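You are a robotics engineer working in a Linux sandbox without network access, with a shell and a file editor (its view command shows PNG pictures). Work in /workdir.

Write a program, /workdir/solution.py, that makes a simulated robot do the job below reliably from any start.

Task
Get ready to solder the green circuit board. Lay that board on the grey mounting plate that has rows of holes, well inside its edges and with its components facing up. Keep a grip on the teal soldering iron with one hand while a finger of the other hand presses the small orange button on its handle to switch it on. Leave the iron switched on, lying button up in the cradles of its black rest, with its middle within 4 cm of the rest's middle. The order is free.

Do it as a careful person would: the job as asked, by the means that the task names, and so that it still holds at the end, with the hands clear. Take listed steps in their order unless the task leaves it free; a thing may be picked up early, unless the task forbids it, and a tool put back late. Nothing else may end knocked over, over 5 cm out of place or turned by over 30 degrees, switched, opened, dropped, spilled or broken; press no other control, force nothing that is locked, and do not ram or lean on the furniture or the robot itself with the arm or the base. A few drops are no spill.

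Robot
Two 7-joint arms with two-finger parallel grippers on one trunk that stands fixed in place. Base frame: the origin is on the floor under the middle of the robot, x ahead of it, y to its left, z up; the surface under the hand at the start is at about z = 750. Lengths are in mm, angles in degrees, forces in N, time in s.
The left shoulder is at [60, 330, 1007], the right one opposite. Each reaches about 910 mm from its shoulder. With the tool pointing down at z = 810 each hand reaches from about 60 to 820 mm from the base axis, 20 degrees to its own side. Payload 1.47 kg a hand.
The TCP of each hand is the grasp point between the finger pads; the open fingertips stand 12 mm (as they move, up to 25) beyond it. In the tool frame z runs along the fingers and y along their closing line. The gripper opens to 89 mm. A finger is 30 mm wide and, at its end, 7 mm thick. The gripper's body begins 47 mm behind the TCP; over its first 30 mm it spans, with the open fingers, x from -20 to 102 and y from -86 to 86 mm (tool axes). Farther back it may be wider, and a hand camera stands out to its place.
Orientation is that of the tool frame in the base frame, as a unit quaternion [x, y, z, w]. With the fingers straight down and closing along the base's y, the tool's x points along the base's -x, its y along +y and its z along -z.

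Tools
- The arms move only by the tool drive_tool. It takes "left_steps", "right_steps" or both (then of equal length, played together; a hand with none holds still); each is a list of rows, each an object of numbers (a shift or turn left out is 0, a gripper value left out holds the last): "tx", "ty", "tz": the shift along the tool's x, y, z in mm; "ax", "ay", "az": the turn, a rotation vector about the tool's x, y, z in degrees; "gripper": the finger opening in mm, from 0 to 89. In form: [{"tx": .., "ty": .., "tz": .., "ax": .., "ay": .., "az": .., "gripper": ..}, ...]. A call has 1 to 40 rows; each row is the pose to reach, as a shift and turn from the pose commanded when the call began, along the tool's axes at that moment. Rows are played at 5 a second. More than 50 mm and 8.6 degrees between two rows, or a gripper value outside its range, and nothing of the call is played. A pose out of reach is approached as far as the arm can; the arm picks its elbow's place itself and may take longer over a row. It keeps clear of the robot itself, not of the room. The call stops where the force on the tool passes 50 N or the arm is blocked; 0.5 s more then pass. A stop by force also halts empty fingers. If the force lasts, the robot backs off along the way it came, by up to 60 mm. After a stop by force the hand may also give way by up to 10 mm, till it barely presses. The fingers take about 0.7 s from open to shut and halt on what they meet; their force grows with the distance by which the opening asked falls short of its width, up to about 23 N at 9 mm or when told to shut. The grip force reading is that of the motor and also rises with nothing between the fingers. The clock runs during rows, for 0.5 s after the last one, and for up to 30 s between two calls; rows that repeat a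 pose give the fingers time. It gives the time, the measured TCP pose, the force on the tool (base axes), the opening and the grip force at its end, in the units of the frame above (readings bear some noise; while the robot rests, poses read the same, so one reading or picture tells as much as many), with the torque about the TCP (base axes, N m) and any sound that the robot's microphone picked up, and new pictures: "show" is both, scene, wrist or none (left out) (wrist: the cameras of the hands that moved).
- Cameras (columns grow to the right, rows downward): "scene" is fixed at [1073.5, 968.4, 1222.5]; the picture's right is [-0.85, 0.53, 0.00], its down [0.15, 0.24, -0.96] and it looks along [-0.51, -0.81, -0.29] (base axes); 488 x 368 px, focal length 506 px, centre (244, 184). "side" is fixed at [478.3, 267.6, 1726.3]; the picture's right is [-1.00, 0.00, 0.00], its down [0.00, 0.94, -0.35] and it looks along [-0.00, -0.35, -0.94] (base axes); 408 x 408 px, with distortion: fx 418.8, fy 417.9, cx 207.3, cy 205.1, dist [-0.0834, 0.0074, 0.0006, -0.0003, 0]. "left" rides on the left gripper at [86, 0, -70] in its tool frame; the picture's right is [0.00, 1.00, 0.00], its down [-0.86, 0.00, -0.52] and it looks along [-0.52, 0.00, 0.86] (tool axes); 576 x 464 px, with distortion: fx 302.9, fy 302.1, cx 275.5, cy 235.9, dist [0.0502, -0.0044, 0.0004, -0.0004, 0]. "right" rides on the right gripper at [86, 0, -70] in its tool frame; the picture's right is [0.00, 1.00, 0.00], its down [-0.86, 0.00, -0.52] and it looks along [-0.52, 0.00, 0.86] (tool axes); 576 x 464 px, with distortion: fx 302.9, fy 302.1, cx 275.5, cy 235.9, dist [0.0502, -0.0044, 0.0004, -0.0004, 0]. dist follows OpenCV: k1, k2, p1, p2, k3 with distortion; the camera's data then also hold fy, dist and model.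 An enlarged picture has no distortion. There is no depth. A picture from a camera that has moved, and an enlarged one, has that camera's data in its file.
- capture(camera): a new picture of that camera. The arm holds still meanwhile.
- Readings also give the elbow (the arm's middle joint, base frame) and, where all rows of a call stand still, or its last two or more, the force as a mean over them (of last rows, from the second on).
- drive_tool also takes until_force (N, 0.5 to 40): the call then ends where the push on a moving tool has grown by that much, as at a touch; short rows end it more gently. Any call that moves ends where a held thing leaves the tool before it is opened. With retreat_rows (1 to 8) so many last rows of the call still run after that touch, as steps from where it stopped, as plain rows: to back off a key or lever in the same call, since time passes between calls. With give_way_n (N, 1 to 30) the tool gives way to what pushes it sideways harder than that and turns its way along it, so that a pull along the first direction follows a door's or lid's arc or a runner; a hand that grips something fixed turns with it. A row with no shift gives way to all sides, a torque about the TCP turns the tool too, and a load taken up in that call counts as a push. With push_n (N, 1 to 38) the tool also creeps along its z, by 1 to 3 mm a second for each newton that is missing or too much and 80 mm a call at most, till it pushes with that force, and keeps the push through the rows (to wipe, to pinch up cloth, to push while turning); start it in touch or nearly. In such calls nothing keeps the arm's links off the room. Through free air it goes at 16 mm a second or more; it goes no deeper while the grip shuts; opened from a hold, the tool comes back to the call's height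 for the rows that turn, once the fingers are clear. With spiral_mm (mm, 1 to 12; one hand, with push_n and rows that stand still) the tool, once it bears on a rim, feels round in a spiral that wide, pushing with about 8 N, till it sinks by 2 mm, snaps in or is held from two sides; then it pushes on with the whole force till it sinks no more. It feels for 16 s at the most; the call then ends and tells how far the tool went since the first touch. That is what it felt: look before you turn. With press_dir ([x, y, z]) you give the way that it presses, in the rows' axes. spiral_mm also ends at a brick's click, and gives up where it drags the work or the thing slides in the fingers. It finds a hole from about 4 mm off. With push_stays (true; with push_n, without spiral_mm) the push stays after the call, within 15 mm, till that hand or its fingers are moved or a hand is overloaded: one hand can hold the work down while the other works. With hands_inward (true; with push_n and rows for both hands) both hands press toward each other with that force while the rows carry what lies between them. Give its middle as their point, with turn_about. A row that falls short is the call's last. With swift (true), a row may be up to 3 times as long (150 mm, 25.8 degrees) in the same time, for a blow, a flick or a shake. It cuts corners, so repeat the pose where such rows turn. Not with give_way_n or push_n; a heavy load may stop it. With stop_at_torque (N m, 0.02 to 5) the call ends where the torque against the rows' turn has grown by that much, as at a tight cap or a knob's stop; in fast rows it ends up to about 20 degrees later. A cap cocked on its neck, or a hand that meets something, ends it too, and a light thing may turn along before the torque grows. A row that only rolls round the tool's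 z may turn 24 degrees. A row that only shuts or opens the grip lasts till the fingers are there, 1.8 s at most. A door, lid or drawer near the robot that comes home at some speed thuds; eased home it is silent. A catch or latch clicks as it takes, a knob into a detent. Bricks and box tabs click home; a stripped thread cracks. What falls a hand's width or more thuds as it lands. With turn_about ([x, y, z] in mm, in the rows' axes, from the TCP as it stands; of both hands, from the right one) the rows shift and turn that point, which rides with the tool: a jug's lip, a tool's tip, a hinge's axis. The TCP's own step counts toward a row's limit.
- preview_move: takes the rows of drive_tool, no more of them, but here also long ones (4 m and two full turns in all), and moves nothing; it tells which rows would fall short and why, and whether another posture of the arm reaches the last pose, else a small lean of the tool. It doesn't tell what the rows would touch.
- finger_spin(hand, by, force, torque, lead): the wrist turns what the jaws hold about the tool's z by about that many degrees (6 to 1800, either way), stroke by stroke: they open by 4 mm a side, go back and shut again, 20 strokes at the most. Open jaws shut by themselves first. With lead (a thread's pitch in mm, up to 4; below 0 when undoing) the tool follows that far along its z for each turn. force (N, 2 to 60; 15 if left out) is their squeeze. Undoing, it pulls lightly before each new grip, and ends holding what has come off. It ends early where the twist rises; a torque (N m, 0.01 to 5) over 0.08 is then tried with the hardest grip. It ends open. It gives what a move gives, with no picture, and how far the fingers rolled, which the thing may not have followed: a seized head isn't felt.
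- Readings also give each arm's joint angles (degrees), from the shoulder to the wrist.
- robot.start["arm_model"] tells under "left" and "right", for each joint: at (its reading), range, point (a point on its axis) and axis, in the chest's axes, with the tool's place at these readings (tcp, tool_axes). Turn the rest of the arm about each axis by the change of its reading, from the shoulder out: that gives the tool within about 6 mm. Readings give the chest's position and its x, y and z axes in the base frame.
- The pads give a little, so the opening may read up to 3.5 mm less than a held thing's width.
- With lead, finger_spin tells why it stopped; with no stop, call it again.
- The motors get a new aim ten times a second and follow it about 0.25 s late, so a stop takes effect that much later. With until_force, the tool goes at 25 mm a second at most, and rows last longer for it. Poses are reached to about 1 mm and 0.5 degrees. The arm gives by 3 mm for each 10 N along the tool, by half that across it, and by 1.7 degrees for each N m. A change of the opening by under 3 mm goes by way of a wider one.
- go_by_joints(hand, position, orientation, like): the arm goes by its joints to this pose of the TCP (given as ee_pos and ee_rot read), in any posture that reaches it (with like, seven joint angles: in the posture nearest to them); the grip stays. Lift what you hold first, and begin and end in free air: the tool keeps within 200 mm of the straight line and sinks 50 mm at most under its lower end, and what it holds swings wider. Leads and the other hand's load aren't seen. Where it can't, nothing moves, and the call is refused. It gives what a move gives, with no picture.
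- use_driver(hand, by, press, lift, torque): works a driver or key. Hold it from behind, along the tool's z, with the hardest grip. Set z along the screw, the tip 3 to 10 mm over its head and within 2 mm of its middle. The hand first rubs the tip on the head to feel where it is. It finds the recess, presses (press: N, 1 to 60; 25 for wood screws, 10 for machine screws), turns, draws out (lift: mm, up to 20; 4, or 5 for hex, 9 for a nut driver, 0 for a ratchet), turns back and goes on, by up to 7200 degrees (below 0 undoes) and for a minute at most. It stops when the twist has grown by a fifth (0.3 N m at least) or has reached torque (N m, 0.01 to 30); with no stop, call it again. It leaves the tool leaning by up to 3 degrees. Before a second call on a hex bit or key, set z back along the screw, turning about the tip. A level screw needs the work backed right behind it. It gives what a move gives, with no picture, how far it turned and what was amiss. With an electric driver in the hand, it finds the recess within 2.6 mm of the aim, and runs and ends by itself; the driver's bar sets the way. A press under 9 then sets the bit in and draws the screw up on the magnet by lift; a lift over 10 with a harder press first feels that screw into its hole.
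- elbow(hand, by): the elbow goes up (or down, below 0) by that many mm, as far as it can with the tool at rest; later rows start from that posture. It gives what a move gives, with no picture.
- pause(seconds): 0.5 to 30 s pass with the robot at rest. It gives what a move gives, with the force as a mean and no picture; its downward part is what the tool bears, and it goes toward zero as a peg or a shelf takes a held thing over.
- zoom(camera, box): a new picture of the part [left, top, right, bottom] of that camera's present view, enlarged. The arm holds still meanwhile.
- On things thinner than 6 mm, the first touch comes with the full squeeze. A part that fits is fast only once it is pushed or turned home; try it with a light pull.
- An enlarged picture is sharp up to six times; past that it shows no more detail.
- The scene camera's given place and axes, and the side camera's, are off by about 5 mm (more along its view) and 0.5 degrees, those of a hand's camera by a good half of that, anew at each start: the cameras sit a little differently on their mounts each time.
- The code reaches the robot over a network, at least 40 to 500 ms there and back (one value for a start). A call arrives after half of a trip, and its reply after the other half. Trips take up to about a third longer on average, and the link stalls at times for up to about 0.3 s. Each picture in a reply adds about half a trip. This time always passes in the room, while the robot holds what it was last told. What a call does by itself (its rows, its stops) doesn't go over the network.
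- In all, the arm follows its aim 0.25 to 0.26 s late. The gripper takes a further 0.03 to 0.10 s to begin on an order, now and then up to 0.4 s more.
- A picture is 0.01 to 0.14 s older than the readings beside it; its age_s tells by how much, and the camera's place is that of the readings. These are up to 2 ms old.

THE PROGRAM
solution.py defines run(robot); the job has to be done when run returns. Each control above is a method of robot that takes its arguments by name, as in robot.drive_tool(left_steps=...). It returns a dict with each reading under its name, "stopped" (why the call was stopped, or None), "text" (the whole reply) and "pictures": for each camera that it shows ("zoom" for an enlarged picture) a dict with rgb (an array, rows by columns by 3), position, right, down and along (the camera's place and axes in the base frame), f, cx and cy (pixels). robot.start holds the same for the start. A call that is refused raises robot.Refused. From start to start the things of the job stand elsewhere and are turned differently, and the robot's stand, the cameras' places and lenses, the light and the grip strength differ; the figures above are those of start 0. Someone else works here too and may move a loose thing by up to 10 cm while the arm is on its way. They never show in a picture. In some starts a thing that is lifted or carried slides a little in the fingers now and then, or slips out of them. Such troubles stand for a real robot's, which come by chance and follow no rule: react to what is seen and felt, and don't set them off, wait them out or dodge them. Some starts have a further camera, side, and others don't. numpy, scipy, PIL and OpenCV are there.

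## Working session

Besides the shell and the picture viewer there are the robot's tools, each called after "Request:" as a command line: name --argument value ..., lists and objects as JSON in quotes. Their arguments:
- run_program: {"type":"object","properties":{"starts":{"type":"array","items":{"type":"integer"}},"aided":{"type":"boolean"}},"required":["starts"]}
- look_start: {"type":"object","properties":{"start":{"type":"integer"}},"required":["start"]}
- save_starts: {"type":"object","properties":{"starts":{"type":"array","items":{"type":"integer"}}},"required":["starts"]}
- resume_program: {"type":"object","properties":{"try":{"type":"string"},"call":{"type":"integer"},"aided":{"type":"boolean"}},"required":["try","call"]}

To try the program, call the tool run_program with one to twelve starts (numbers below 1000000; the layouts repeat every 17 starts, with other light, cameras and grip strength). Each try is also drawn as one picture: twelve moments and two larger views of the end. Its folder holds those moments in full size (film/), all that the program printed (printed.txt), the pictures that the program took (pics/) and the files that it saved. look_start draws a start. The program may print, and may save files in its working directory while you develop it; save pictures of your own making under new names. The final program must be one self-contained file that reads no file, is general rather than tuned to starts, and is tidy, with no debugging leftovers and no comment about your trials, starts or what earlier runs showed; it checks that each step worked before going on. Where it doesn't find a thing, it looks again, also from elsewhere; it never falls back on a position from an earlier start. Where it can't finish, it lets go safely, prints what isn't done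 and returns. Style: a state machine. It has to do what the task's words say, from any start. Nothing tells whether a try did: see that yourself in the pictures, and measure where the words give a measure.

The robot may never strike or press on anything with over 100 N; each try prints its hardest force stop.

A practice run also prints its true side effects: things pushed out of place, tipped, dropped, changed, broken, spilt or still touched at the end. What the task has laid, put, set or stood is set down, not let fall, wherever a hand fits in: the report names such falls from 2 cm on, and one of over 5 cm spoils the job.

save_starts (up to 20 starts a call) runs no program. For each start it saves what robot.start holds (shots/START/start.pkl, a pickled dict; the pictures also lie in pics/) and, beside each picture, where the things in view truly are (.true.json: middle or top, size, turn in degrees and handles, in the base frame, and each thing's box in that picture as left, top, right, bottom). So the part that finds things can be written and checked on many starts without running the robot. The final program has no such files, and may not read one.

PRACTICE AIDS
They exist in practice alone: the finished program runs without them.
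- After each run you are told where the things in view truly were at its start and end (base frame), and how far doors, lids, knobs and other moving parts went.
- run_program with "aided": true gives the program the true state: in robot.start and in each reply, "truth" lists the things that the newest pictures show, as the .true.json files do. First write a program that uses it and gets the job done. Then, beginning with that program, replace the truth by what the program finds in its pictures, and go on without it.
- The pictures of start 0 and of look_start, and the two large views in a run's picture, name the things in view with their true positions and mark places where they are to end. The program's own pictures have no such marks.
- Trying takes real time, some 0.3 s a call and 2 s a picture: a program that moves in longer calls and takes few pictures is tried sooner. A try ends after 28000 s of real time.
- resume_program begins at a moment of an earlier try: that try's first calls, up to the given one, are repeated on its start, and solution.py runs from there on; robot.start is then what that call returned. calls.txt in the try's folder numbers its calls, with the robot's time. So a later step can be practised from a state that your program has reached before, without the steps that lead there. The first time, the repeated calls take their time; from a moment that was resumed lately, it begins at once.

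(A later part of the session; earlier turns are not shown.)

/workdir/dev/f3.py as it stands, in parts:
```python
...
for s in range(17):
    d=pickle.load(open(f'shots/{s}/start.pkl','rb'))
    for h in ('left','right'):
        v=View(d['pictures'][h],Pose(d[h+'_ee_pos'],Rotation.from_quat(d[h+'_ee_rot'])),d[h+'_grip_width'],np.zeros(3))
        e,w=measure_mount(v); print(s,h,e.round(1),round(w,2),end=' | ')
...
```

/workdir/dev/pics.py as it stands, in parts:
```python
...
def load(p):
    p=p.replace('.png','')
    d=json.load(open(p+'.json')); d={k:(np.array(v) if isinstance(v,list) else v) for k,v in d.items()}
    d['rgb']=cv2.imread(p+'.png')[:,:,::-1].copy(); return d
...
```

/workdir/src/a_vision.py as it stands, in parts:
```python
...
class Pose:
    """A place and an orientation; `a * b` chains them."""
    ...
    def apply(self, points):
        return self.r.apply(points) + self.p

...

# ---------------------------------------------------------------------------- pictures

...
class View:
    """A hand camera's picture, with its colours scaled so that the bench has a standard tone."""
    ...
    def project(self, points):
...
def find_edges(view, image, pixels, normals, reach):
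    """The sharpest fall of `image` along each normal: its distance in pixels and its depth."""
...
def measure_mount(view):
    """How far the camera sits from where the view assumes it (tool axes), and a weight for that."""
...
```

```bash
cd /workdir; cat > dev/f4.py <<'E'
import sys,pickle; sys.path.insert(0,'src')
import a_vision as V
from a_vision import *
views=[]
for s in range(17):
    d=pickle.load(open(f'shots/{s}/start.pkl','rb'))
    for h in ('left','right'):
        v=View(d['pictures'][h],Pose(d[h+'_ee_pos'],Rotation.from_quat(d[h+'_ee_rot'])),d[h+'_grip_width'],np.zeros(3))
        v.e,_=measure_mount(v); views.append(v)
def model(op,P):
    FX,dz,FO,FI,pz,FR=P
    inner, tip = op / 2, 12.5+dz
    lines = [((FX, inner + 2.3, tip), (FX, inner + 5, tip), (0, 0, 1), 5),
             ((FX, inner + FO, tip - 1.5), (FX, inner + FO, tip - 10), (0, 1, 0), 8),
             ((11, inner + FI, tip - pz), (-10, inner + FI, tip - pz), (0, -1, 0), 10),
             ((FR, inner + FI, tip - 5), (FR, inner + FI, tip - 16), (0, -1, 0), 5)]
    rows = [np.array([point, np.subtract(end, start), outward]) * (1, side, 1)
            for start, end, outward, count in lines for point in np.linspace(start, end, count) for side in (-1, 1)]
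    return np.array(rows).transpose(1, 0, 2)
def pix(v,P,e):
    pts=v.tool.apply(model(v.opening,P)[0]-e[:3])
    pts=Rotation.from_rotvec(v.axes[2]*np.radians(e[3])).apply(pts-v.position)+v.position
    return v.project(pts)
P=np.array([15,0,6.3,0,0.5,-14.5]); E=np.array([np.r_[v.e,0] for v in views])
for it,reach in enumerate((6,4,3,2)):
    obs=[]
    for v,e in zip(views,E):
        pts,al,out=model(v.opening,P); px=v.project(v.tool.apply(pts))
        n=(v.project(v.tool.apply(pts+0.05*al))-px)[:,::-1]*(1,-1); n/=np.linalg.norm(n,axis=1,keepdims=True); n*=np.sign(np.sum(n*(v.project(v.tool.apply(pts+out))-px),1))[:,None]
        px=pix(v,P,e); d,k=find_edges(v,-np.sqrt(v.brightness+.02),px,n,reach); obs.append((px+n*d[:,None],n,k>0.1))
    def f(x,full=False):
        P=x[:6]; E=x[6:].reshape(-1,4)
        r=[np.sum((pix(v,P,e)-o[0])*o[1],1)*o[2] for v,e,o in zip(views,E,obs)]
        if full: return np.array(r)
        return np.r_[np.ravel(r),(E/[12,12,12,2]).ravel(),E[:,:3].mean(0)*20,P[3]*0.3,(P[0]-15)*.3]
    x=least_squares(f,np.r_[P,E.ravel()],loss='soft_l1',f_scale=.4,max_nfev=8).x; P=x[:6]; E=x[6:].reshape(-1,4)
    print(P.round(2),E.std(0).round(2))
r=f(x,True); r[r==0]=np.nan
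print(np.nanmedian(r,0).reshape(-1,2).T.round(1)); print(np.nanmedian(np.abs(r),1).round(2)); print((np.abs(r)<.7).mean(1).round(2))
print(np.c_[E[:,:3]@np.array([[0,1,0],[-.856,0,-.517],[-.517,0,.856]]).T,E[:,3]].round(1).T)
E
time python3 dev/f4.py
```

```text
[ 14.61  -0.47   7.18  -0.24   0.14 -14.35] [2.5  1.7  2.98 0.16]
[ 14.82  -0.67   7.27  -0.2   -0.08 -14.38] [2.52 1.7  2.97 0.18]
[ 15.81  -2.24   7.31   0.21  -0.76 -14.27] [2.53 1.71 2.99 0.18]
[ 16.13  -2.56   7.11   0.09  -0.86 -13.95] [2.52 1.71 2.97 0.18]
[[ 0.1  0.  -0.  -0.  -0.1  0.1  0.   0.   0.   0.   0.   0.   0.1  0.
  -0.  -0.  -0.   0.   0.  -0.   0.1  0.1  0.1  0.   0.   0.   0.   0.1]
 [ 0.1  0.  -0.  -0.  -0.  -0.   0.  -0.  -0.  -0.  -0.1 -0.  -0.1 -0.1
  -0.1  0.  -0.   0.   0.  -0.   0.   0.  -0.   0.1  0.  -0.1 -0.1 -0.1]]
[0.11 0.06 0.18 0.09 0.1  0.18 0.1  0.09 0.09 0.1  0.07 0.05 0.13 0.12
 0.13 0.2  0.11 0.09 0.1  0.1  0.09 0.05 0.14 0.06 0.11 0.08 0.19 0.08
 0.16 0.08 0.11 0.08 0.11 0.07]
[0.98 0.84 0.64 0.91 0.88 0.89 0.91 0.88 0.98 0.89 0.8  0.84 0.93 0.88
 0.86 0.82 0.68 0.77 0.98 0.98 0.82 0.89 0.77 0.8  0.89 0.91 0.96 0.88
 0.66 0.84 0.91 0.84 0.98 0.93]
[[ 1.4  1.1  1.3  1.   3.8  0.3 -2.4  0.4 -0.3  2.8  1.2  0.2  2.   1.1
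  -2.1  2.1 -0.1  0.7 -0.9  0.8  2.2  0.3  1.1  0.3 -0.7 -3.2  0.4 -0.8
  -0.6 -1.4  1.7  2.9 -4.2  1.8]
 [ 0.7 -2.4  0.6  0.1  0.7 -1.9 -1.3 -2.1 -0.7  3.1  1.4  1.2  1.6  0.9
  -0.9  1.  -2.6 -3.4  0.9 -3.9  1.6  1.8 -1.  -0.7  1.9 -0.8  2.2  0.9
  -1.7  0.1  1.1  2.1 -0.5  0. ]
 [ 2.  -1.7 -1.7  1.8 -1.7  0.4 -8.9  0.8 -1.   2.1 -4.   3.1  0.8 -5.
   3.4  5.5 -5.3 -2.3 -3.5  0.6 -1.1 -3.7  4.8 -0.9 -1.1  5.3  0.1  3.6
  -2.7 -0.9 -0.9  8.1 -0.9  4.9]
 [-0.1 -0.2  0.  -0.3  0.2  0.1  0.1  0.3  0.1 -0.1 -0.   0.   0.1  0.2
  -0.2 -0.4  0.3 -0.2  0.2  0.2 -0.   0.1 -0.1 -0.1  0.3  0.   0.2  0.1
  -0.2 -0.  -0.3  0.2  0.1  0.1]]
real	1m17.223s
user	1m16.425s
sys	0m3.388s
```

```bash
cd /workdir; ls; ls dev src runs; cat src/a_vision.py
```

```text
__pycache__
dev
pics
runs
shots
solution.py
src
start0
dev:
base.py
cat.py
f1.py
f2.py
f3.py
f4.py
list.py
m1.py
pics.py
s0.png
s1.png
s2.png
s3.png
s4.png
s5.png
sheet.py
sheet2.py
v.png
v2.png

runs:
002_start0
003_start0
004_start0
005_start0
006_start0
007_start0
008_start0
009_start0

src:
a_vision.py
"""Lay the circuit board on its plate, switch the soldering iron on and lay it in its rest.

Lengths are in mm, angles in degrees, forces in N; places are in the robot's base frame.
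"""
from dataclasses import dataclass
from itertools import product

import cv2
import numpy as np
from scipy.optimize import least_squares
from scipy.spatial.transform import Rotation

# ---------------------------------------------------------------------------- geometry

UP = np.array([0.0, 0.0, 1.0])
BENCH_Z = 750.0


def wrap(angle):
    return (angle + 180.0) % 360.0 - 180.0


def heading(yaw):
    return np.array([np.cos(np.radians(yaw)), np.sin(np.radians(yaw)), 0.0])


def bearing(vector):
    return np.degrees(np.arctan2(vector[1], vector[0]))


def turn(axes, angles):
    return Rotation.from_euler(axes, angles, degrees=True)


class Pose:
    """A place and an orientation; `a * b` chains them."""

    def __init__(self, p, r=None):
        self.p = np.array(p, float)
        self.r = Rotation.identity() if r is None else r

    def __mul__(self, other):
        return Pose(self.apply(other.p), self.r * other.r)

    def apply(self, points):
        return self.r.apply(points) + self.p

    def inverse(self):
        return Pose(-self.r.inv().apply(self.p), self.r.inv())

    def shifted(self, by):
        return Pose(self.p + by, self.r)

    def axis(self, index):
        return self.r.as_matrix()[:, index]

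    @property
    def yaw(self):
        return bearing(self.axis(0))


def level(p, yaw):
    return Pose(p, turn("z", yaw))


def box(xs, ys, zs):
    return np.array(list(product(xs, ys, zs)), float)


def rounded_slab(length, width, thickness, radius):
    """Corner points of a slab with rounded corners whose top is centred on the origin."""
    x, y = length / 2 - radius, width / 2 - radius
    ring = [radius * heading(angle) for angle in range(0, 360, 30)]
    return np.array([c + r for c in box((-x, x), (-y, y), (-thickness, 0)) for r in ring])


def rounded_bar(length, side, radius):
    """Corner points of a square bar with rounded edges, centred on the origin."""
    x, y = length / 2 - radius, side / 2 - radius
    ball = box(*[(-1, -0.4, 0, 0.4, 1)] * 3)
    ball = ball[np.abs(ball).max(axis=1) == 1]
    ball *= radius / np.linalg.norm(ball, axis=1, keepdims=True)
    return np.array([c + b for c in box((-x, x), (-y, y), (-y, y)) for b in ball if (c * b >= 0).all()])


# ---------------------------------------------------------------------------- the things

@dataclass(frozen=True, eq=False)
class Kind:
    name: str
    colour: str
    length: float
    width: float
    height: float       # of the origin above what the thing lies on
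    corners: np.ndarray


BOARD = Kind("circuit board", "green", 70, 50, 9.0, box((-35, 35), (-25, 25), (-1.6, 0)))
PLATE = Kind("mounting plate", "grey", 303, 207, 16.0, rounded_slab(303, 207, 12, 12))
IRON = Kind("soldering iron", "teal", 115, 18, 9.0, rounded_bar(115, 18, 3.5))
REST = Kind("iron rest", "black", 150, 60, 4.0, rounded_slab(150, 60, 3, 7))

# The iron's origin is the middle of its handle; x runs to the tip, z through the button's face.
BUTTON = np.array([-25.0, 0.0, 10.5])
LAMP = np.array([12.5, 0.0, 9.0])
IRON_MIDDLE = np.array([34.5, 0.0, 0.0])
SHAFT = box((57, 127), (-3.5, 3.5), (-3.5, 3.5))

# The rest's origin is the middle of its base's top; x runs to the end that has no cradle.
CRADLES_X = (-44.0, 20.0)
CRADLE_FLOOR = 16.0
POST_TOPS = box(CRADLES_X, (-13, 13), (30,))


# ---------------------------------------------------------------------------- pictures

WOOD = np.array([200.0, 150.0, 65.0])


def fingertip(opening):
    """How far the fingertips stand beyond the grasp point."""
    return np.interp(opening, (0, 20, 40, 55, 70, 89), (24.6, 25.2, 24.2, 22.0, 18.8, 12.5))


def finger_parts(opening):
    """Convex pieces, in tool axes, that cover both fingers and their links."""
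    inner, tip = opening / 2, fingertip(opening)
    pieces = [box((-15.5, 15.5), (inner, inner + 7), (tip, tip - 45)),
              box((-9, 9), (inner + 6, inner + 14), (tip - 7, tip - 45)),
              np.vstack([box((-19, 19), (inner + 1, inner + 19), (tip - 40, tip - 55)),
                         box((-19, 19), (10, inner + 45), (-47, -60))])]
    return [piece * (1, side, 1) for piece in pieces for side in (-1, 1)]


def sample(image, pixels):
    """Values of an image at pixels given as an array of shape (..., 2)."""
    grid = np.asarray(pixels, np.float32)
    flat = grid.reshape(-1, grid.shape[-2] if grid.ndim > 1 else 1, 2)
    values = cv2.remap(image, flat, None, cv2.INTER_LINEAR)
    return values.reshape(grid.shape[:-1] + image.shape[2:])


class View:
    """A hand camera's picture, with its colours scaled so that the bench has a standard tone."""

    def __init__(self, picture, tool, opening, mount_error):
        self.tool, self.opening = tool, opening
        self.position = picture["position"] + tool.r.apply(mount_error)
        self.axes = np.array([picture["right"], picture["down"], picture["along"]])
        self.matrix = np.array([[picture["f"], 0, picture["cx"]],
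                                [0, picture.get("fy", picture["f"]), picture["cy"]], [0, 0, 1]])
        self.distortion = np.array(picture.get("dist", np.zeros(5)), float)

        raw = cv2.GaussianBlur(picture["rgb"].astype(np.float32), (0, 0), 0.7)
        red, green, blue = cv2.split(raw)
        wood = (green > 60) & (blue < 0.68 * green) & (red > 0.95 * green) & (red < 1.8 * green)
        tone = np.median(raw[wood], axis=0) if wood.mean() > 0.02 else WOOD
        self.rgb = raw * (WOOD / np.maximum(tone, 10)).astype(np.float32)
        red, green, blue = cv2.split(self.rgb)
        self.brightness = green / np.float32(WOOD[1])
        self.redness = np.log((red + 8) / (green + 8))
        self.blueness = np.log((blue + 8) / (green + 8))
        self.not_wood = (blue + green - 2 * red) / (red + green + blue + 120)

        self.clear = np.zeros(raw.shape[:2], np.float32)
        self.clear[2:-2, 2:-2] = 1
        for part in finger_parts(opening):
            self.hide(tool.apply(part))

    def project(self, points):
        local = (np.asarray(points, float) - self.position) @ self.axes.T
        xy = np.clip(local[..., :2] / np.maximum(local[..., 2:], 1.0), -2, 2)
        x, y = xy[..., 0], xy[..., 1]
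        k1, k2, p1, p2, k3 = self.distortion
        r2 = np.minimum(x * x + y * y, 3.0)
        radial = 1 + r2 * (k1 + r2 * (k2 + r2 * k3))
        bent = np.stack([x * radial + 2 * p1 * x * y + p2 * (r2 + 2 * x * x),
                         y * radial + 2 * p2 * x * y + p1 * (r2 + 2 * y * y)], axis=-1)
        return bent * np.diag(self.matrix)[:2] + self.matrix[:2, 2]

    def meet_plane(self, pixel, point, normal):
        """Where a pixel's line of sight meets a plane."""
        xy = cv2.undistortPoints(np.array([[pixel]], float), self.matrix, self.distortion)[0, 0]
        ray = np.append(xy, 1.0) @ self.axes
        return self.position + ray * ((point - self.position) @ normal) / (ray @ normal)

    def outline_mask(self, points, grow=0):
        """The pixels that a convex body covers, grown (or shrunk) by some pixels."""
        mask = np.zeros(self.clear.shape, np.uint8)
        cv2.fillConvexPoly(mask, cv2.convexHull(np.rint(self.project(points)).astype(np.int32)), 1)
        change = cv2.dilate if grow >= 0 else cv2.erode
        return change(mask, np.ones((2 * abs(grow) + 1,) * 2, np.uint8)) > 0

    def hide(self, points):
        self.clear[self.outline_mask(points, 3)] = 0

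    def colour(self, name):
        """The pixels that have one of the things' colours."""
        light, red, blue = self.brightness, self.redness, self.blueness
        if name == "green":
            return (red < -0.05) & (blue < -0.12) & (light > 0.12)
        if name == "teal":
            return (red < -0.15) & (blue > -0.2) & (blue < 0.38) & (light > 0.15)
        if name == "black":
            return (light < 0.7) & (blue > -0.4) & (red > -0.45)
        if name == "grey":
            return (light > 0.45) & (blue > -0.45) & (red > -0.1)
        if name == "orange":
            return (red > 0.15) & (blue < -0.3) & (light > 0.15)
        return (red > 0.1) & (blue < -0.5) & (light > 0.45)


def find_edges(view, image, pixels, normals, reach):
    """The sharpest fall of `image` along each normal: its distance in pixels and its depth."""
    steps = np.arange(-reach - 1.5, reach + 1.6, 0.5)
    profiles = sample(image, pixels[:, None] + normals[:, None] * steps[None, :, None])
    falls = profiles[:, :-4] - profiles[:, 4:]
    steps = steps[2:-2]
    best = np.argmax((falls * (1 - 0.3 * np.abs(steps) / reach))[:, 1:-1], axis=1) + 1
    before, peak, after = (falls[np.arange(len(best)), best + k] for k in (-1, 0, 1))
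    fraction = np.clip(0.5 * (after - before) / np.maximum(2 * peak - before - after, 1e-6), -0.5, 0.5)
    return steps[best] + 0.5 * fraction, peak


def finger_edges(opening):
    """Points on the outlines of the open fingertips, and a direction out of the finger at each."""
    inner, tip = opening / 2, fingertip(opening)
    lines = [((FX, inner + 2, tip), (FX, inner + 5.5, tip), (0, 0, 1), 5),
             ((FX, inner + FO, tip - 1.5), (FX, inner + FO, tip - 10), (0, 1, 0), 8),
             ((11, inner + FI, tip - 0.5), (-11, inner + FI, tip - 0.5), (0, -1, 0), 10),
             ((FR, inner + FI, tip - 4), (FR, inner + FI, tip - 16), (0, -1, 0), 5)]
    rows = [np.array([point, np.subtract(end, start), outward]) * (1, side, 1)
            for start, end, outward, count in lines for point in np.linspace(start, end, count) for side in (-1, 1)]
    return np.array(rows).transpose(1, 0, 2)


FX, FO, FI, FR = 15.0, 6.5, 0.0, -14.5


def measure_mount(view):
    """How far the camera sits from where the view assumes it (tool axes), and a weight for that."""
    points, along, outward = (view.tool.r.apply(part) for part in finger_edges(view.opening))
    points = points + view.tool.p
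    darkness = -np.sqrt(view.brightness + 0.02)

    def seen_at(error):
        return view.project(points - view.tool.r.apply(error))

    pixels = view.project(points)
    normals = (view.project(points + 0.05 * along) - pixels)[:, ::-1] * (1, -1)
    normals /= np.linalg.norm(normals, axis=1, keepdims=True)
    normals *= np.sign(np.sum(normals * (view.project(points + outward) - pixels), axis=1))[:, None]

    def contrast(error):
        at = seen_at(error)
        return np.clip(sample(darkness, at - 2 * normals) - sample(darkness, at + 2 * normals), -0.1, 0.3).sum()

    error = max(box(*[np.arange(-6, 6.1, 1.2)] * 3), key=contrast)
    for reach in (4, 2):
        pixels = seen_at(error)
        distance, depth = find_edges(view, darkness, pixels, normals, reach)
        edges, good = pixels + normals * distance[:, None], depth > 0.08
        if good.sum() < 20:
            return np.zeros(3), 0.0
        fit = least_squares(lambda e: np.sum((seen_at(e) - edges) * normals, axis=1)[good],
                            error, loss="cauchy", f_scale=0.5)
        error = fit.x
    share = np.sum(np.abs(fit.fun) < 1.0) / len(points)
    view.dbg = (good, fit.fun)
    return error, max(0.0, share - 0.7)
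```

```bash
cd /workdir; cat dev/base.py; cat runs/005_start0/solution.py | tail -n +1 | head -220; cat dev/pics.py dev/cat.py dev/list.py dev/f3.py dev/f4.py
```

```text
import numpy as np, cv2
from scipy.spatial.transform import Rotation as Rot
SH={'left':np.array([60.,330,1007]),'right':np.array([60.,-330,1007])}
R0=Rot.from_quat([1,0,0,0])
def wrap(a): return (a+180)%360-180
def down(yaw, lean=0, roll=0):
    return Rot.from_euler('z',yaw,degrees=True)*R0*Rot.from_euler('YX',[lean,roll],degrees=True)
def split(R):
    z=R.apply([0,0,1]); ax=np.cross([0,0,-1],z); s=np.linalg.norm(ax)
    sw=ax/max(s,1e-9)*np.arctan2(s,-z[2])
    x=(Rot.from_rotvec(-sw)*R).apply([1,0,0])
    return np.degrees(np.arctan2(x[1],x[0])),sw
def azim(h,p,R):
    w=p-247*R.apply([0,0,1])-SH[h]; return np.degrees(np.arctan2(w[1],w[0]))
class H:
    def __init__(s,robot): s.r=robot; s.last=robot.start
    def pose(s,h): return np.array(s.last[h+'_ee_pos']),Rot.from_quat(s.last[h+'_ee_rot'])
    def rows(s,h,p,R,grip=None,step=35,astep=8):
        p=np.array(p,float)
        p0,Ra=s.pose(h); y0,s0=split(Ra); y1,s1=split(R)
        j7=s.last[h+'_joint angles'][6]*(1 if h=='left' else -1)
        a0=azim(h,p0,Ra); a1=azim(h,p,R)
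        y0=a0+j7+wrap(y0-a0-j7); y1=a1+wrap(y1-a1)
        n=int(max(1,np.ceil(np.linalg.norm(p-p0)/step),np.ceil(np.hypot(y1-y0,np.degrees(np.linalg.norm(s1-s0)))/astep)))
        return [(p0+(p-p0)*t,Rot.from_rotvec(s0+(s1-s0)*t)*down(y0+(y1-y0)*t)) for t in np.arange(1,n+1)/n]
    def rel(s,h,poses,grip=None):
        p0,Ra=s.pose(h); out=[]; prev=np.zeros(3)
        for p,R in poses:
            r=dict(zip(('tx','ty','tz','ax','ay','az'),map(float,np.r_[Ra.inv().apply(p-p0),np.degrees((Ra.inv()*R).as_rotvec())])))
            if grip is not None: r['gripper']=grip
            out.append(r)
        return out
    def go(s,h,p,R,grip=None,step=35,hold=0,**k):
        poses=s.rows(h,p,R,grip,step); poses+=poses[-1:]*hold
        for i in range(0,len(poses),20):
            s.last=s.r.drive_tool(**{h+'_steps':s.rel(h,poses[i:i+20],grip)},**k)
            if s.last['stopped']: break
        print(h,np.round(p,1),'->',s.last[h+'_ee_pos'],round(np.degrees((s.pose(h)[1].inv()*R).magnitude()),1),s.last['stopped'],s.last[h+'_joint angles'],s.last[h+'_wrist_force'],s.last[h+'_grip_width'],s.last[h+'_gripper_force']); return s.last
    def z(s,c,P,w=70):
        pic=s.r.capture(camera=c)['pictures'][c]; u,v=proj(pic,P); Hh,W=pic['rgb'].shape[:2]
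        u=np.clip(u,w,W-w); v=np.clip(v,w*.8,Hh-w*.8)
        return s.r.zoom(camera=c,box=[int(u-w),int(v-w*.8),int(u+w),int(v+w*.8)])
def proj(pic,P):
    d=np.array(P,float)-pic['position']; z=d@pic['along']
    return np.array([pic['cx']+pic['f']*(d@pic['right'])/z,pic['cy']+pic['f']*(d@pic['down'])/z])
def truth(r,name,key='centre'):
    return [t for t in r['truth'] if t['name']==name and key in t][0]
def u(a): return np.array([np.cos(np.radians(a)),np.sin(np.radians(a)),0])
Z=np.array([0,0,1.])
import numpy as np, cv2
from scipy.spatial.transform import Rotation as Rot
SH={'left':np.array([60.,330,1007]),'right':np.array([60.,-330,1007])}
R0=Rot.from_quat([1,0,0,0])
def wrap(a): return (a+180)%360-180
def down(yaw, lean=0, roll=0):
    return Rot.from_euler('z',yaw,degrees=True)*R0*Rot.from_euler('YX',[lean,roll],degrees=True)
def split(R):
    z=R.apply([0,0,1]); ax=np.cross([0,0,-1],z); s=np.linalg.norm(ax)
    sw=ax/max(s,1e-9)*np.arctan2(s,-z[2])
    x=(Rot.from_rotvec(-sw)*R).apply([1,0,0])
    return np.degrees(np.arctan2(x[1],x[0])),sw
def azim(h,p,R):
    w=p-247*R.apply([0,0,1])-SH[h]; return np.degrees(np.arctan2(w[1],w[0]))
class H:
    def __init__(s,robot): s.r=robot; s.last=robot.start
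    def pose(s,h): return np.array(s.last[h+'_ee_pos']),Rot.from_quat(s.last[h+'_ee_rot'])
    def rows(s,h,p,R,grip=None,step=35,astep=8):
        p=np.array(p,float)
        p0,Ra=s.pose(h); y0,s0=split(Ra); y1,s1=split(R)
        j7=s.last[h+'_joint angles'][6]*(1 if h=='left' else -1)
        a0=azim(h,p0,Ra); a1=azim(h,p,R)
        y0=a0+j7+wrap(y0-a0-j7); y1=a1+wrap(y1-a1)
        n=int(max(1,np.ceil(np.linalg.norm(p-p0)/step),np.ceil(np.hypot(y1-y0,np.degrees(np.linalg.norm(s1-s0)))/astep)))
        return [(p0+(p-p0)*t,Rot.from_rotvec(s0+(s1-s0)*t)*down(y0+(y1-y0)*t)) for t in np.arange(1,n+1)/n]
    def rel(s,h,poses,grip=None):
        p0,Ra=s.pose(h); out=[]; prev=np.zeros(3)
        for p,R in poses:
            r=dict(zip(('tx','ty','tz','ax','ay','az'),map(float,np.r_[Ra.inv().apply(p-p0),np.degrees((Ra.inv()*R).as_rotvec())])))
            if grip is not None: r['gripper']=grip
            out.append(r)
        return out
    def go(s,h,p,R,grip=None,step=35,hold=0,**k):
        poses=s.rows(h,p,R,grip,step); poses+=poses[-1:]*hold
        for i in range(0,len(poses),20):
            s.last=s.r.drive_tool(**{h+'_steps':s.rel(h,poses[i:i+20],grip)},**k)
            if s.last['stopped']: break
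        print(h,np.round(p,1),'->',s.last[h+'_ee_pos'],round(np.degrees((s.pose(h)[1].inv()*R).magnitude()),1),s.last['stopped'],s.last[h+'_joint angles'],s.last[h+'_wrist_force'],s.last[h+'_grip_width'],s.last[h+'_gripper_force']); return s.last
    def z(s,c,P,w=70):
        pic=s.r.capture(camera=c)['pictures'][c]; u,v=proj(pic,P); Hh,W=pic['rgb'].shape[:2]
        u=np.clip(u,w,W-w); v=np.clip(v,w*.8,Hh-w*.8)
        return s.r.zoom(camera=c,box=[int(u-w),int(v-w*.8),int(u+w),int(v+w*.8)])
def proj(pic,P):
    d=np.array(P,float)-pic['position']; z=d@pic['along']
    return np.array([pic['cx']+pic['f']*(d@pic['right'])/z,pic['cy']+pic['f']*(d@pic['down'])/z])
def truth(r,name,key='centre'):
    return [t for t in r['truth'] if t['name']==name and key in t][0]
def u(a): return np.array([np.cos(np.radians(a)),np.sin(np.radians(a)),0])
Z=np.array([0,0,1.])
def run(robot):
    h=H(robot); S=robot.start
    ir=truth(S,'soldering iron'); rs=truth(S,'iron rest','top')
    h.go('left',[400,400,950],down(0),0,hold=1)
    h.go('right',[450,-300,900],down(0),hold=3)
    for d in (0.2,0.5,1,3,10):
        out=[]; p0=h.pose('right')[0]
        for i in range(10):
            s=1 if i%2==0 else -1
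            h.last=robot.drive_tool(right_steps=[{'tz':s*d}]*3)
            e=h.pose('right')[0]-p0+Z*d*(s>0); out.append(np.round(e,1).tolist())
        print(d,out)
    I=np.array(ir['centre']); I[2]=750; yaw=ir['yaw']+90; L=-8; R=down(yaw,L); G=I-u(yaw)*9+Z*4-R.apply([0,0,25])
    h.go('right',G+Z*30,R,45,hold=1)
    h.go('right',G,R,step=5,hold=1,until_force=4)
    h.go('right',G,R,0,hold=4,show='wrist')
    p,R=h.pose('right'); bl=R.inv().apply(I-u(yaw)*59.5+Z*20-p); print('button in tool',bl)
    h.go('right',G+Z*38,R,step=10,hold=1)
    W=np.array([460,-80,817.]); yaw=-90
    h.go('right',W,down(yaw,L),step=20,hold=2)
    p,R=h.pose('right'); btn=p+R.apply(bl)
    Rp=down(yaw+90,0,-48)
    edge=np.array([0,-6,24]); T=btn-Rp.apply(edge)
    h.go('left',T+Z*40-u(yaw)*60,Rp,hold=2,show='wrist')
    h.go('left',T+Z*15-u(yaw)*20,Rp,step=10,hold=2,show='wrist')
    h.go('left',T+Z*6,Rp,step=5,hold=2,show='wrist')
    h.z('scene',btn+Z*60,60)
    for i in range(14):
        r=h.go('left',T+Z*(2-i*0.7),Rp,hold=3)
        print(r['right_wrist_torque'],r['right_ee_pos'],[l for l in r['text'].split('\n') if 'sound' in l or 'click' in l or 'mean' in l])
        if abs(r['left_mean force'][2])>6: break
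    robot.capture(camera='right'); robot.capture(camera='left')
    h.go('left',T+Z*8-u(yaw)*5,Rp,step=5,hold=2,show='wrist'); robot.capture(camera='right')
    h.go('left',T+Z*60-u(yaw)*100,Rp,hold=2)
    h.go('left',[400,400,950],down(0),hold=1)
    R=down(0,L); C=np.array(rs['top']); G=C+u(0)*9+Z*4-R.apply([0,0,25])
    h.go('right',G+Z*24-u(0)*60,R,step=20,hold=2,show='wrist')
    for dy in (-3,-2.5,-2,-1.5,-1,1,1.5,2,2.5,3,0):
        h.go('right',G+Z*18+u(90)*dy,R,step=10,hold=2)
        r=h.go('right',G-Z*3+u(90)*dy,R,step=1.2,until_force=2)
        print(r['right_wrist_torque'])
    p,R=h.pose('right')
    h.go('right',p,R,45,hold=3)
    h.go('right',p+Z*60,R,hold=1,show='wrist')
    h.go('right',p+Z*100-u(0)*60,R,89,hold=1,show='wrist')
import json,cv2,numpy as np
def load(p):
    p=p.replace('.png','')
    d=json.load(open(p+'.json')); d={k:(np.array(v) if isinstance(v,list) else v) for k,v in d.items()}
    d['rgb']=cv2.imread(p+'.png')[:,:,::-1].copy(); return d
def ray(pic,u,v):
    if 'dist' in pic:
        K=np.array([[pic['f'],0,pic['cx']],[0,pic['fy'],pic['cy']],[0,0,1]])
        x,y=cv2.undistortPoints(np.array([[[u,v]]],float),K,pic['dist'])[0,0]
    else: x,y=(u-pic['cx'])/pic['f'],(v-pic['cy'])/pic['f']
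    return pic['along']+x*pic['right']+y*pic['down']
def at(pic,u,v,z):
    r=ray(pic,u,v); return np.round(pic['position']+r*(z-pic['position'][2])/r[2],1)
import sys,cv2,numpy as np
# cat.py out cols width files...
out=sys.argv[1]; cols=int(sys.argv[2]); W=int(sys.argv[3])
ims=[cv2.imread(f) for f in sys.argv[4:]]
ims=[cv2.resize(i,(W,int(i.shape[0]*W/i.shape[1])),interpolation=cv2.INTER_AREA if W<i.shape[1] else cv2.INTER_CUBIC) for i in ims]
Hh=max(i.shape[0] for i in ims)
ims=[np.vstack([i,np.zeros((Hh-i.shape[0],W,3),np.uint8)]) for i in ims]
for i,f in zip(ims,sys.argv[4:]): cv2.putText(i,'/'.join(f.split('/')[-3:]).replace('/pics','').replace('.png',''),(4,14),0,0.45,(255,0,255),1)
while len(ims)%cols: ims.append(ims[0]*0)
cv2.imwrite(out,np.vstack([np.hstack(ims[i:i+cols]) for i in range(0,len(ims),cols)]))
import json,pickle,glob,sys
import numpy as np
for s in map(int,sys.argv[1:]):
    d=pickle.load(open(f'shots/{s}/start.pkl','rb'))
    T={}
    for f in glob.glob(f'shots/{s}/pics/*.true.json'):
        for t in json.load(open(f))['things']:
            T[(t['name'],tuple(t.get('centre',t.get('top'))))]=t
    print('==',s,list(d['pictures']),d['left_ee_pos'],d['left_ee_rot'],d['right_ee_pos'],d['right_ee_rot'],d['chest position'],d['chest axes'][0], d['pictures']['left']['f'],d['pictures']['left']['rgb'].shape)
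    oth=[]
    for (n,c),t in sorted(T.items()):
        if n in('circuit board','mounting plate','soldering iron','soldering iron button','iron rest'):
            print('  ',n,'top' if 'top' in t else 'c',c,t.get('size'),t.get('yaw'),t.get('tilt'),t.get('foot_top_z'))
        else: oth.append(f"{n}{tuple(int(x) for x in c)}")
    print('   ',' '.join(oth))
import sys,pickle; sys.path.insert(0,'src')
import a_vision as V
from a_vision import *
res=[];E=[]
for s in range(17):
    d=pickle.load(open(f'shots/{s}/start.pkl','rb'))
    for h in ('left','right'):
        v=View(d['pictures'][h],Pose(d[h+'_ee_pos'],Rotation.from_quat(d[h+'_ee_rot'])),d[h+'_grip_width'],np.zeros(3))
        e,w=measure_mount(v); print(s,h,e.round(1),round(w,2),end=' | ')
        if w>0.1:
            r=np.full(56,np.nan); r[v.dbg[0]]=v.dbg[1]; res.append(r); E.append(e)
    print()
print(np.nanmedian(res,0).reshape(-1,2).T.round(1)); print(np.mean(E,0),np.std(E,0))
import sys,pickle; sys.path.insert(0,'src')
import a_vision as V
from a_vision import *
views=[]
for s in range(17):
    d=pickle.load(open(f'shots/{s}/start.pkl','rb'))
    for h in ('left','right'):
        v=View(d['pictures'][h],Pose(d[h+'_ee_pos'],Rotation.from_quat(d[h+'_ee_rot'])),d[h+'_grip_width'],np.zeros(3))
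        v.e,_=measure_mount(v); views.append(v)
def model(op,P):
    FX,dz,FO,FI,pz,FR=P
    inner, tip = op / 2, 12.5+dz
    lines = [((FX, inner + 2.3, tip), (FX, inner + 5, tip), (0, 0, 1), 5),
             ((FX, inner + FO, tip - 1.5), (FX, inner + FO, tip - 10), (0, 1, 0), 8),
             ((11, inner + FI, tip - pz), (-10, inner + FI, tip - pz), (0, -1, 0), 10),
             ((FR, inner + FI, tip - 5), (FR, inner + FI, tip - 16), (0, -1, 0), 5)]
    rows = [np.array([point, np.subtract(end, start), outward]) * (1, side, 1)
            for start, end, outward, count in lines for point in np.linspace(start, end, count) for side in (-1, 1)]
    return np.array(rows).transpose(1, 0, 2)
def pix(v,P,e):
    pts=v.tool.apply(model(v.opening,P)[0]-e[:3])
    pts=Rotation.from_rotvec(v.axes[2]*np.radians(e[3])).apply(pts-v.position)+v.position
    return v.project(pts)
P=np.array([15,0,6.3,0,0.5,-14.5]); E=np.array([np.r_[v.e,0] for v in views])
for it,reach in enumerate((6,4,3,2)):
    obs=[]
    for v,e in zip(views,E):
        pts,al,out=model(v.opening,P); px=v.project(v.tool.apply(pts))
        n=(v.project(v.tool.apply(pts+0.05*al))-px)[:,::-1]*(1,-1); n/=np.linalg.norm(n,axis=1,keepdims=True); n*=np.sign(np.sum(n*(v.project(v.tool.apply(pts+out))-px),1))[:,None]
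        px=pix(v,P,e); d,k=find_edges(v,-np.sqrt(v.brightness+.02),px,n,reach); obs.append((px+n*d[:,None],n,k>0.1))
    def f(x,full=False):
        P=x[:6]; E=x[6:].reshape(-1,4)
        r=[np.sum((pix(v,P,e)-o[0])*o[1],1)*o[2] for v,e,o in zip(views,E,obs)]
        if full: return np.array(r)
        return np.r_[np.ravel(r),(E/[12,12,12,2]).ravel(),E[:,:3].mean(0)*20,P[3]*0.3,(P[0]-15)*.3]
    x=least_squares(f,np.r_[P,E.ravel()],loss='soft_l1',f_scale=.4,max_nfev=8).x; P=x[:6]; E=x[6:].reshape(-1,4)
    print(P.round(2),E.std(0).round(2))
r=f(x,True); r[r==0]=np.nan
print(np.nanmedian(r,0).reshape(-1,2).T.round(1)); print(np.nanmedian(np.abs(r),1).round(2)); print((np.abs(r)<.7).mean(1).round(2))
print(np.c_[E[:,:3]@np.array([[0,1,0],[-.856,0,-.517],[-.517,0,.856]]).T,E[:,3]].round(1).T)
```

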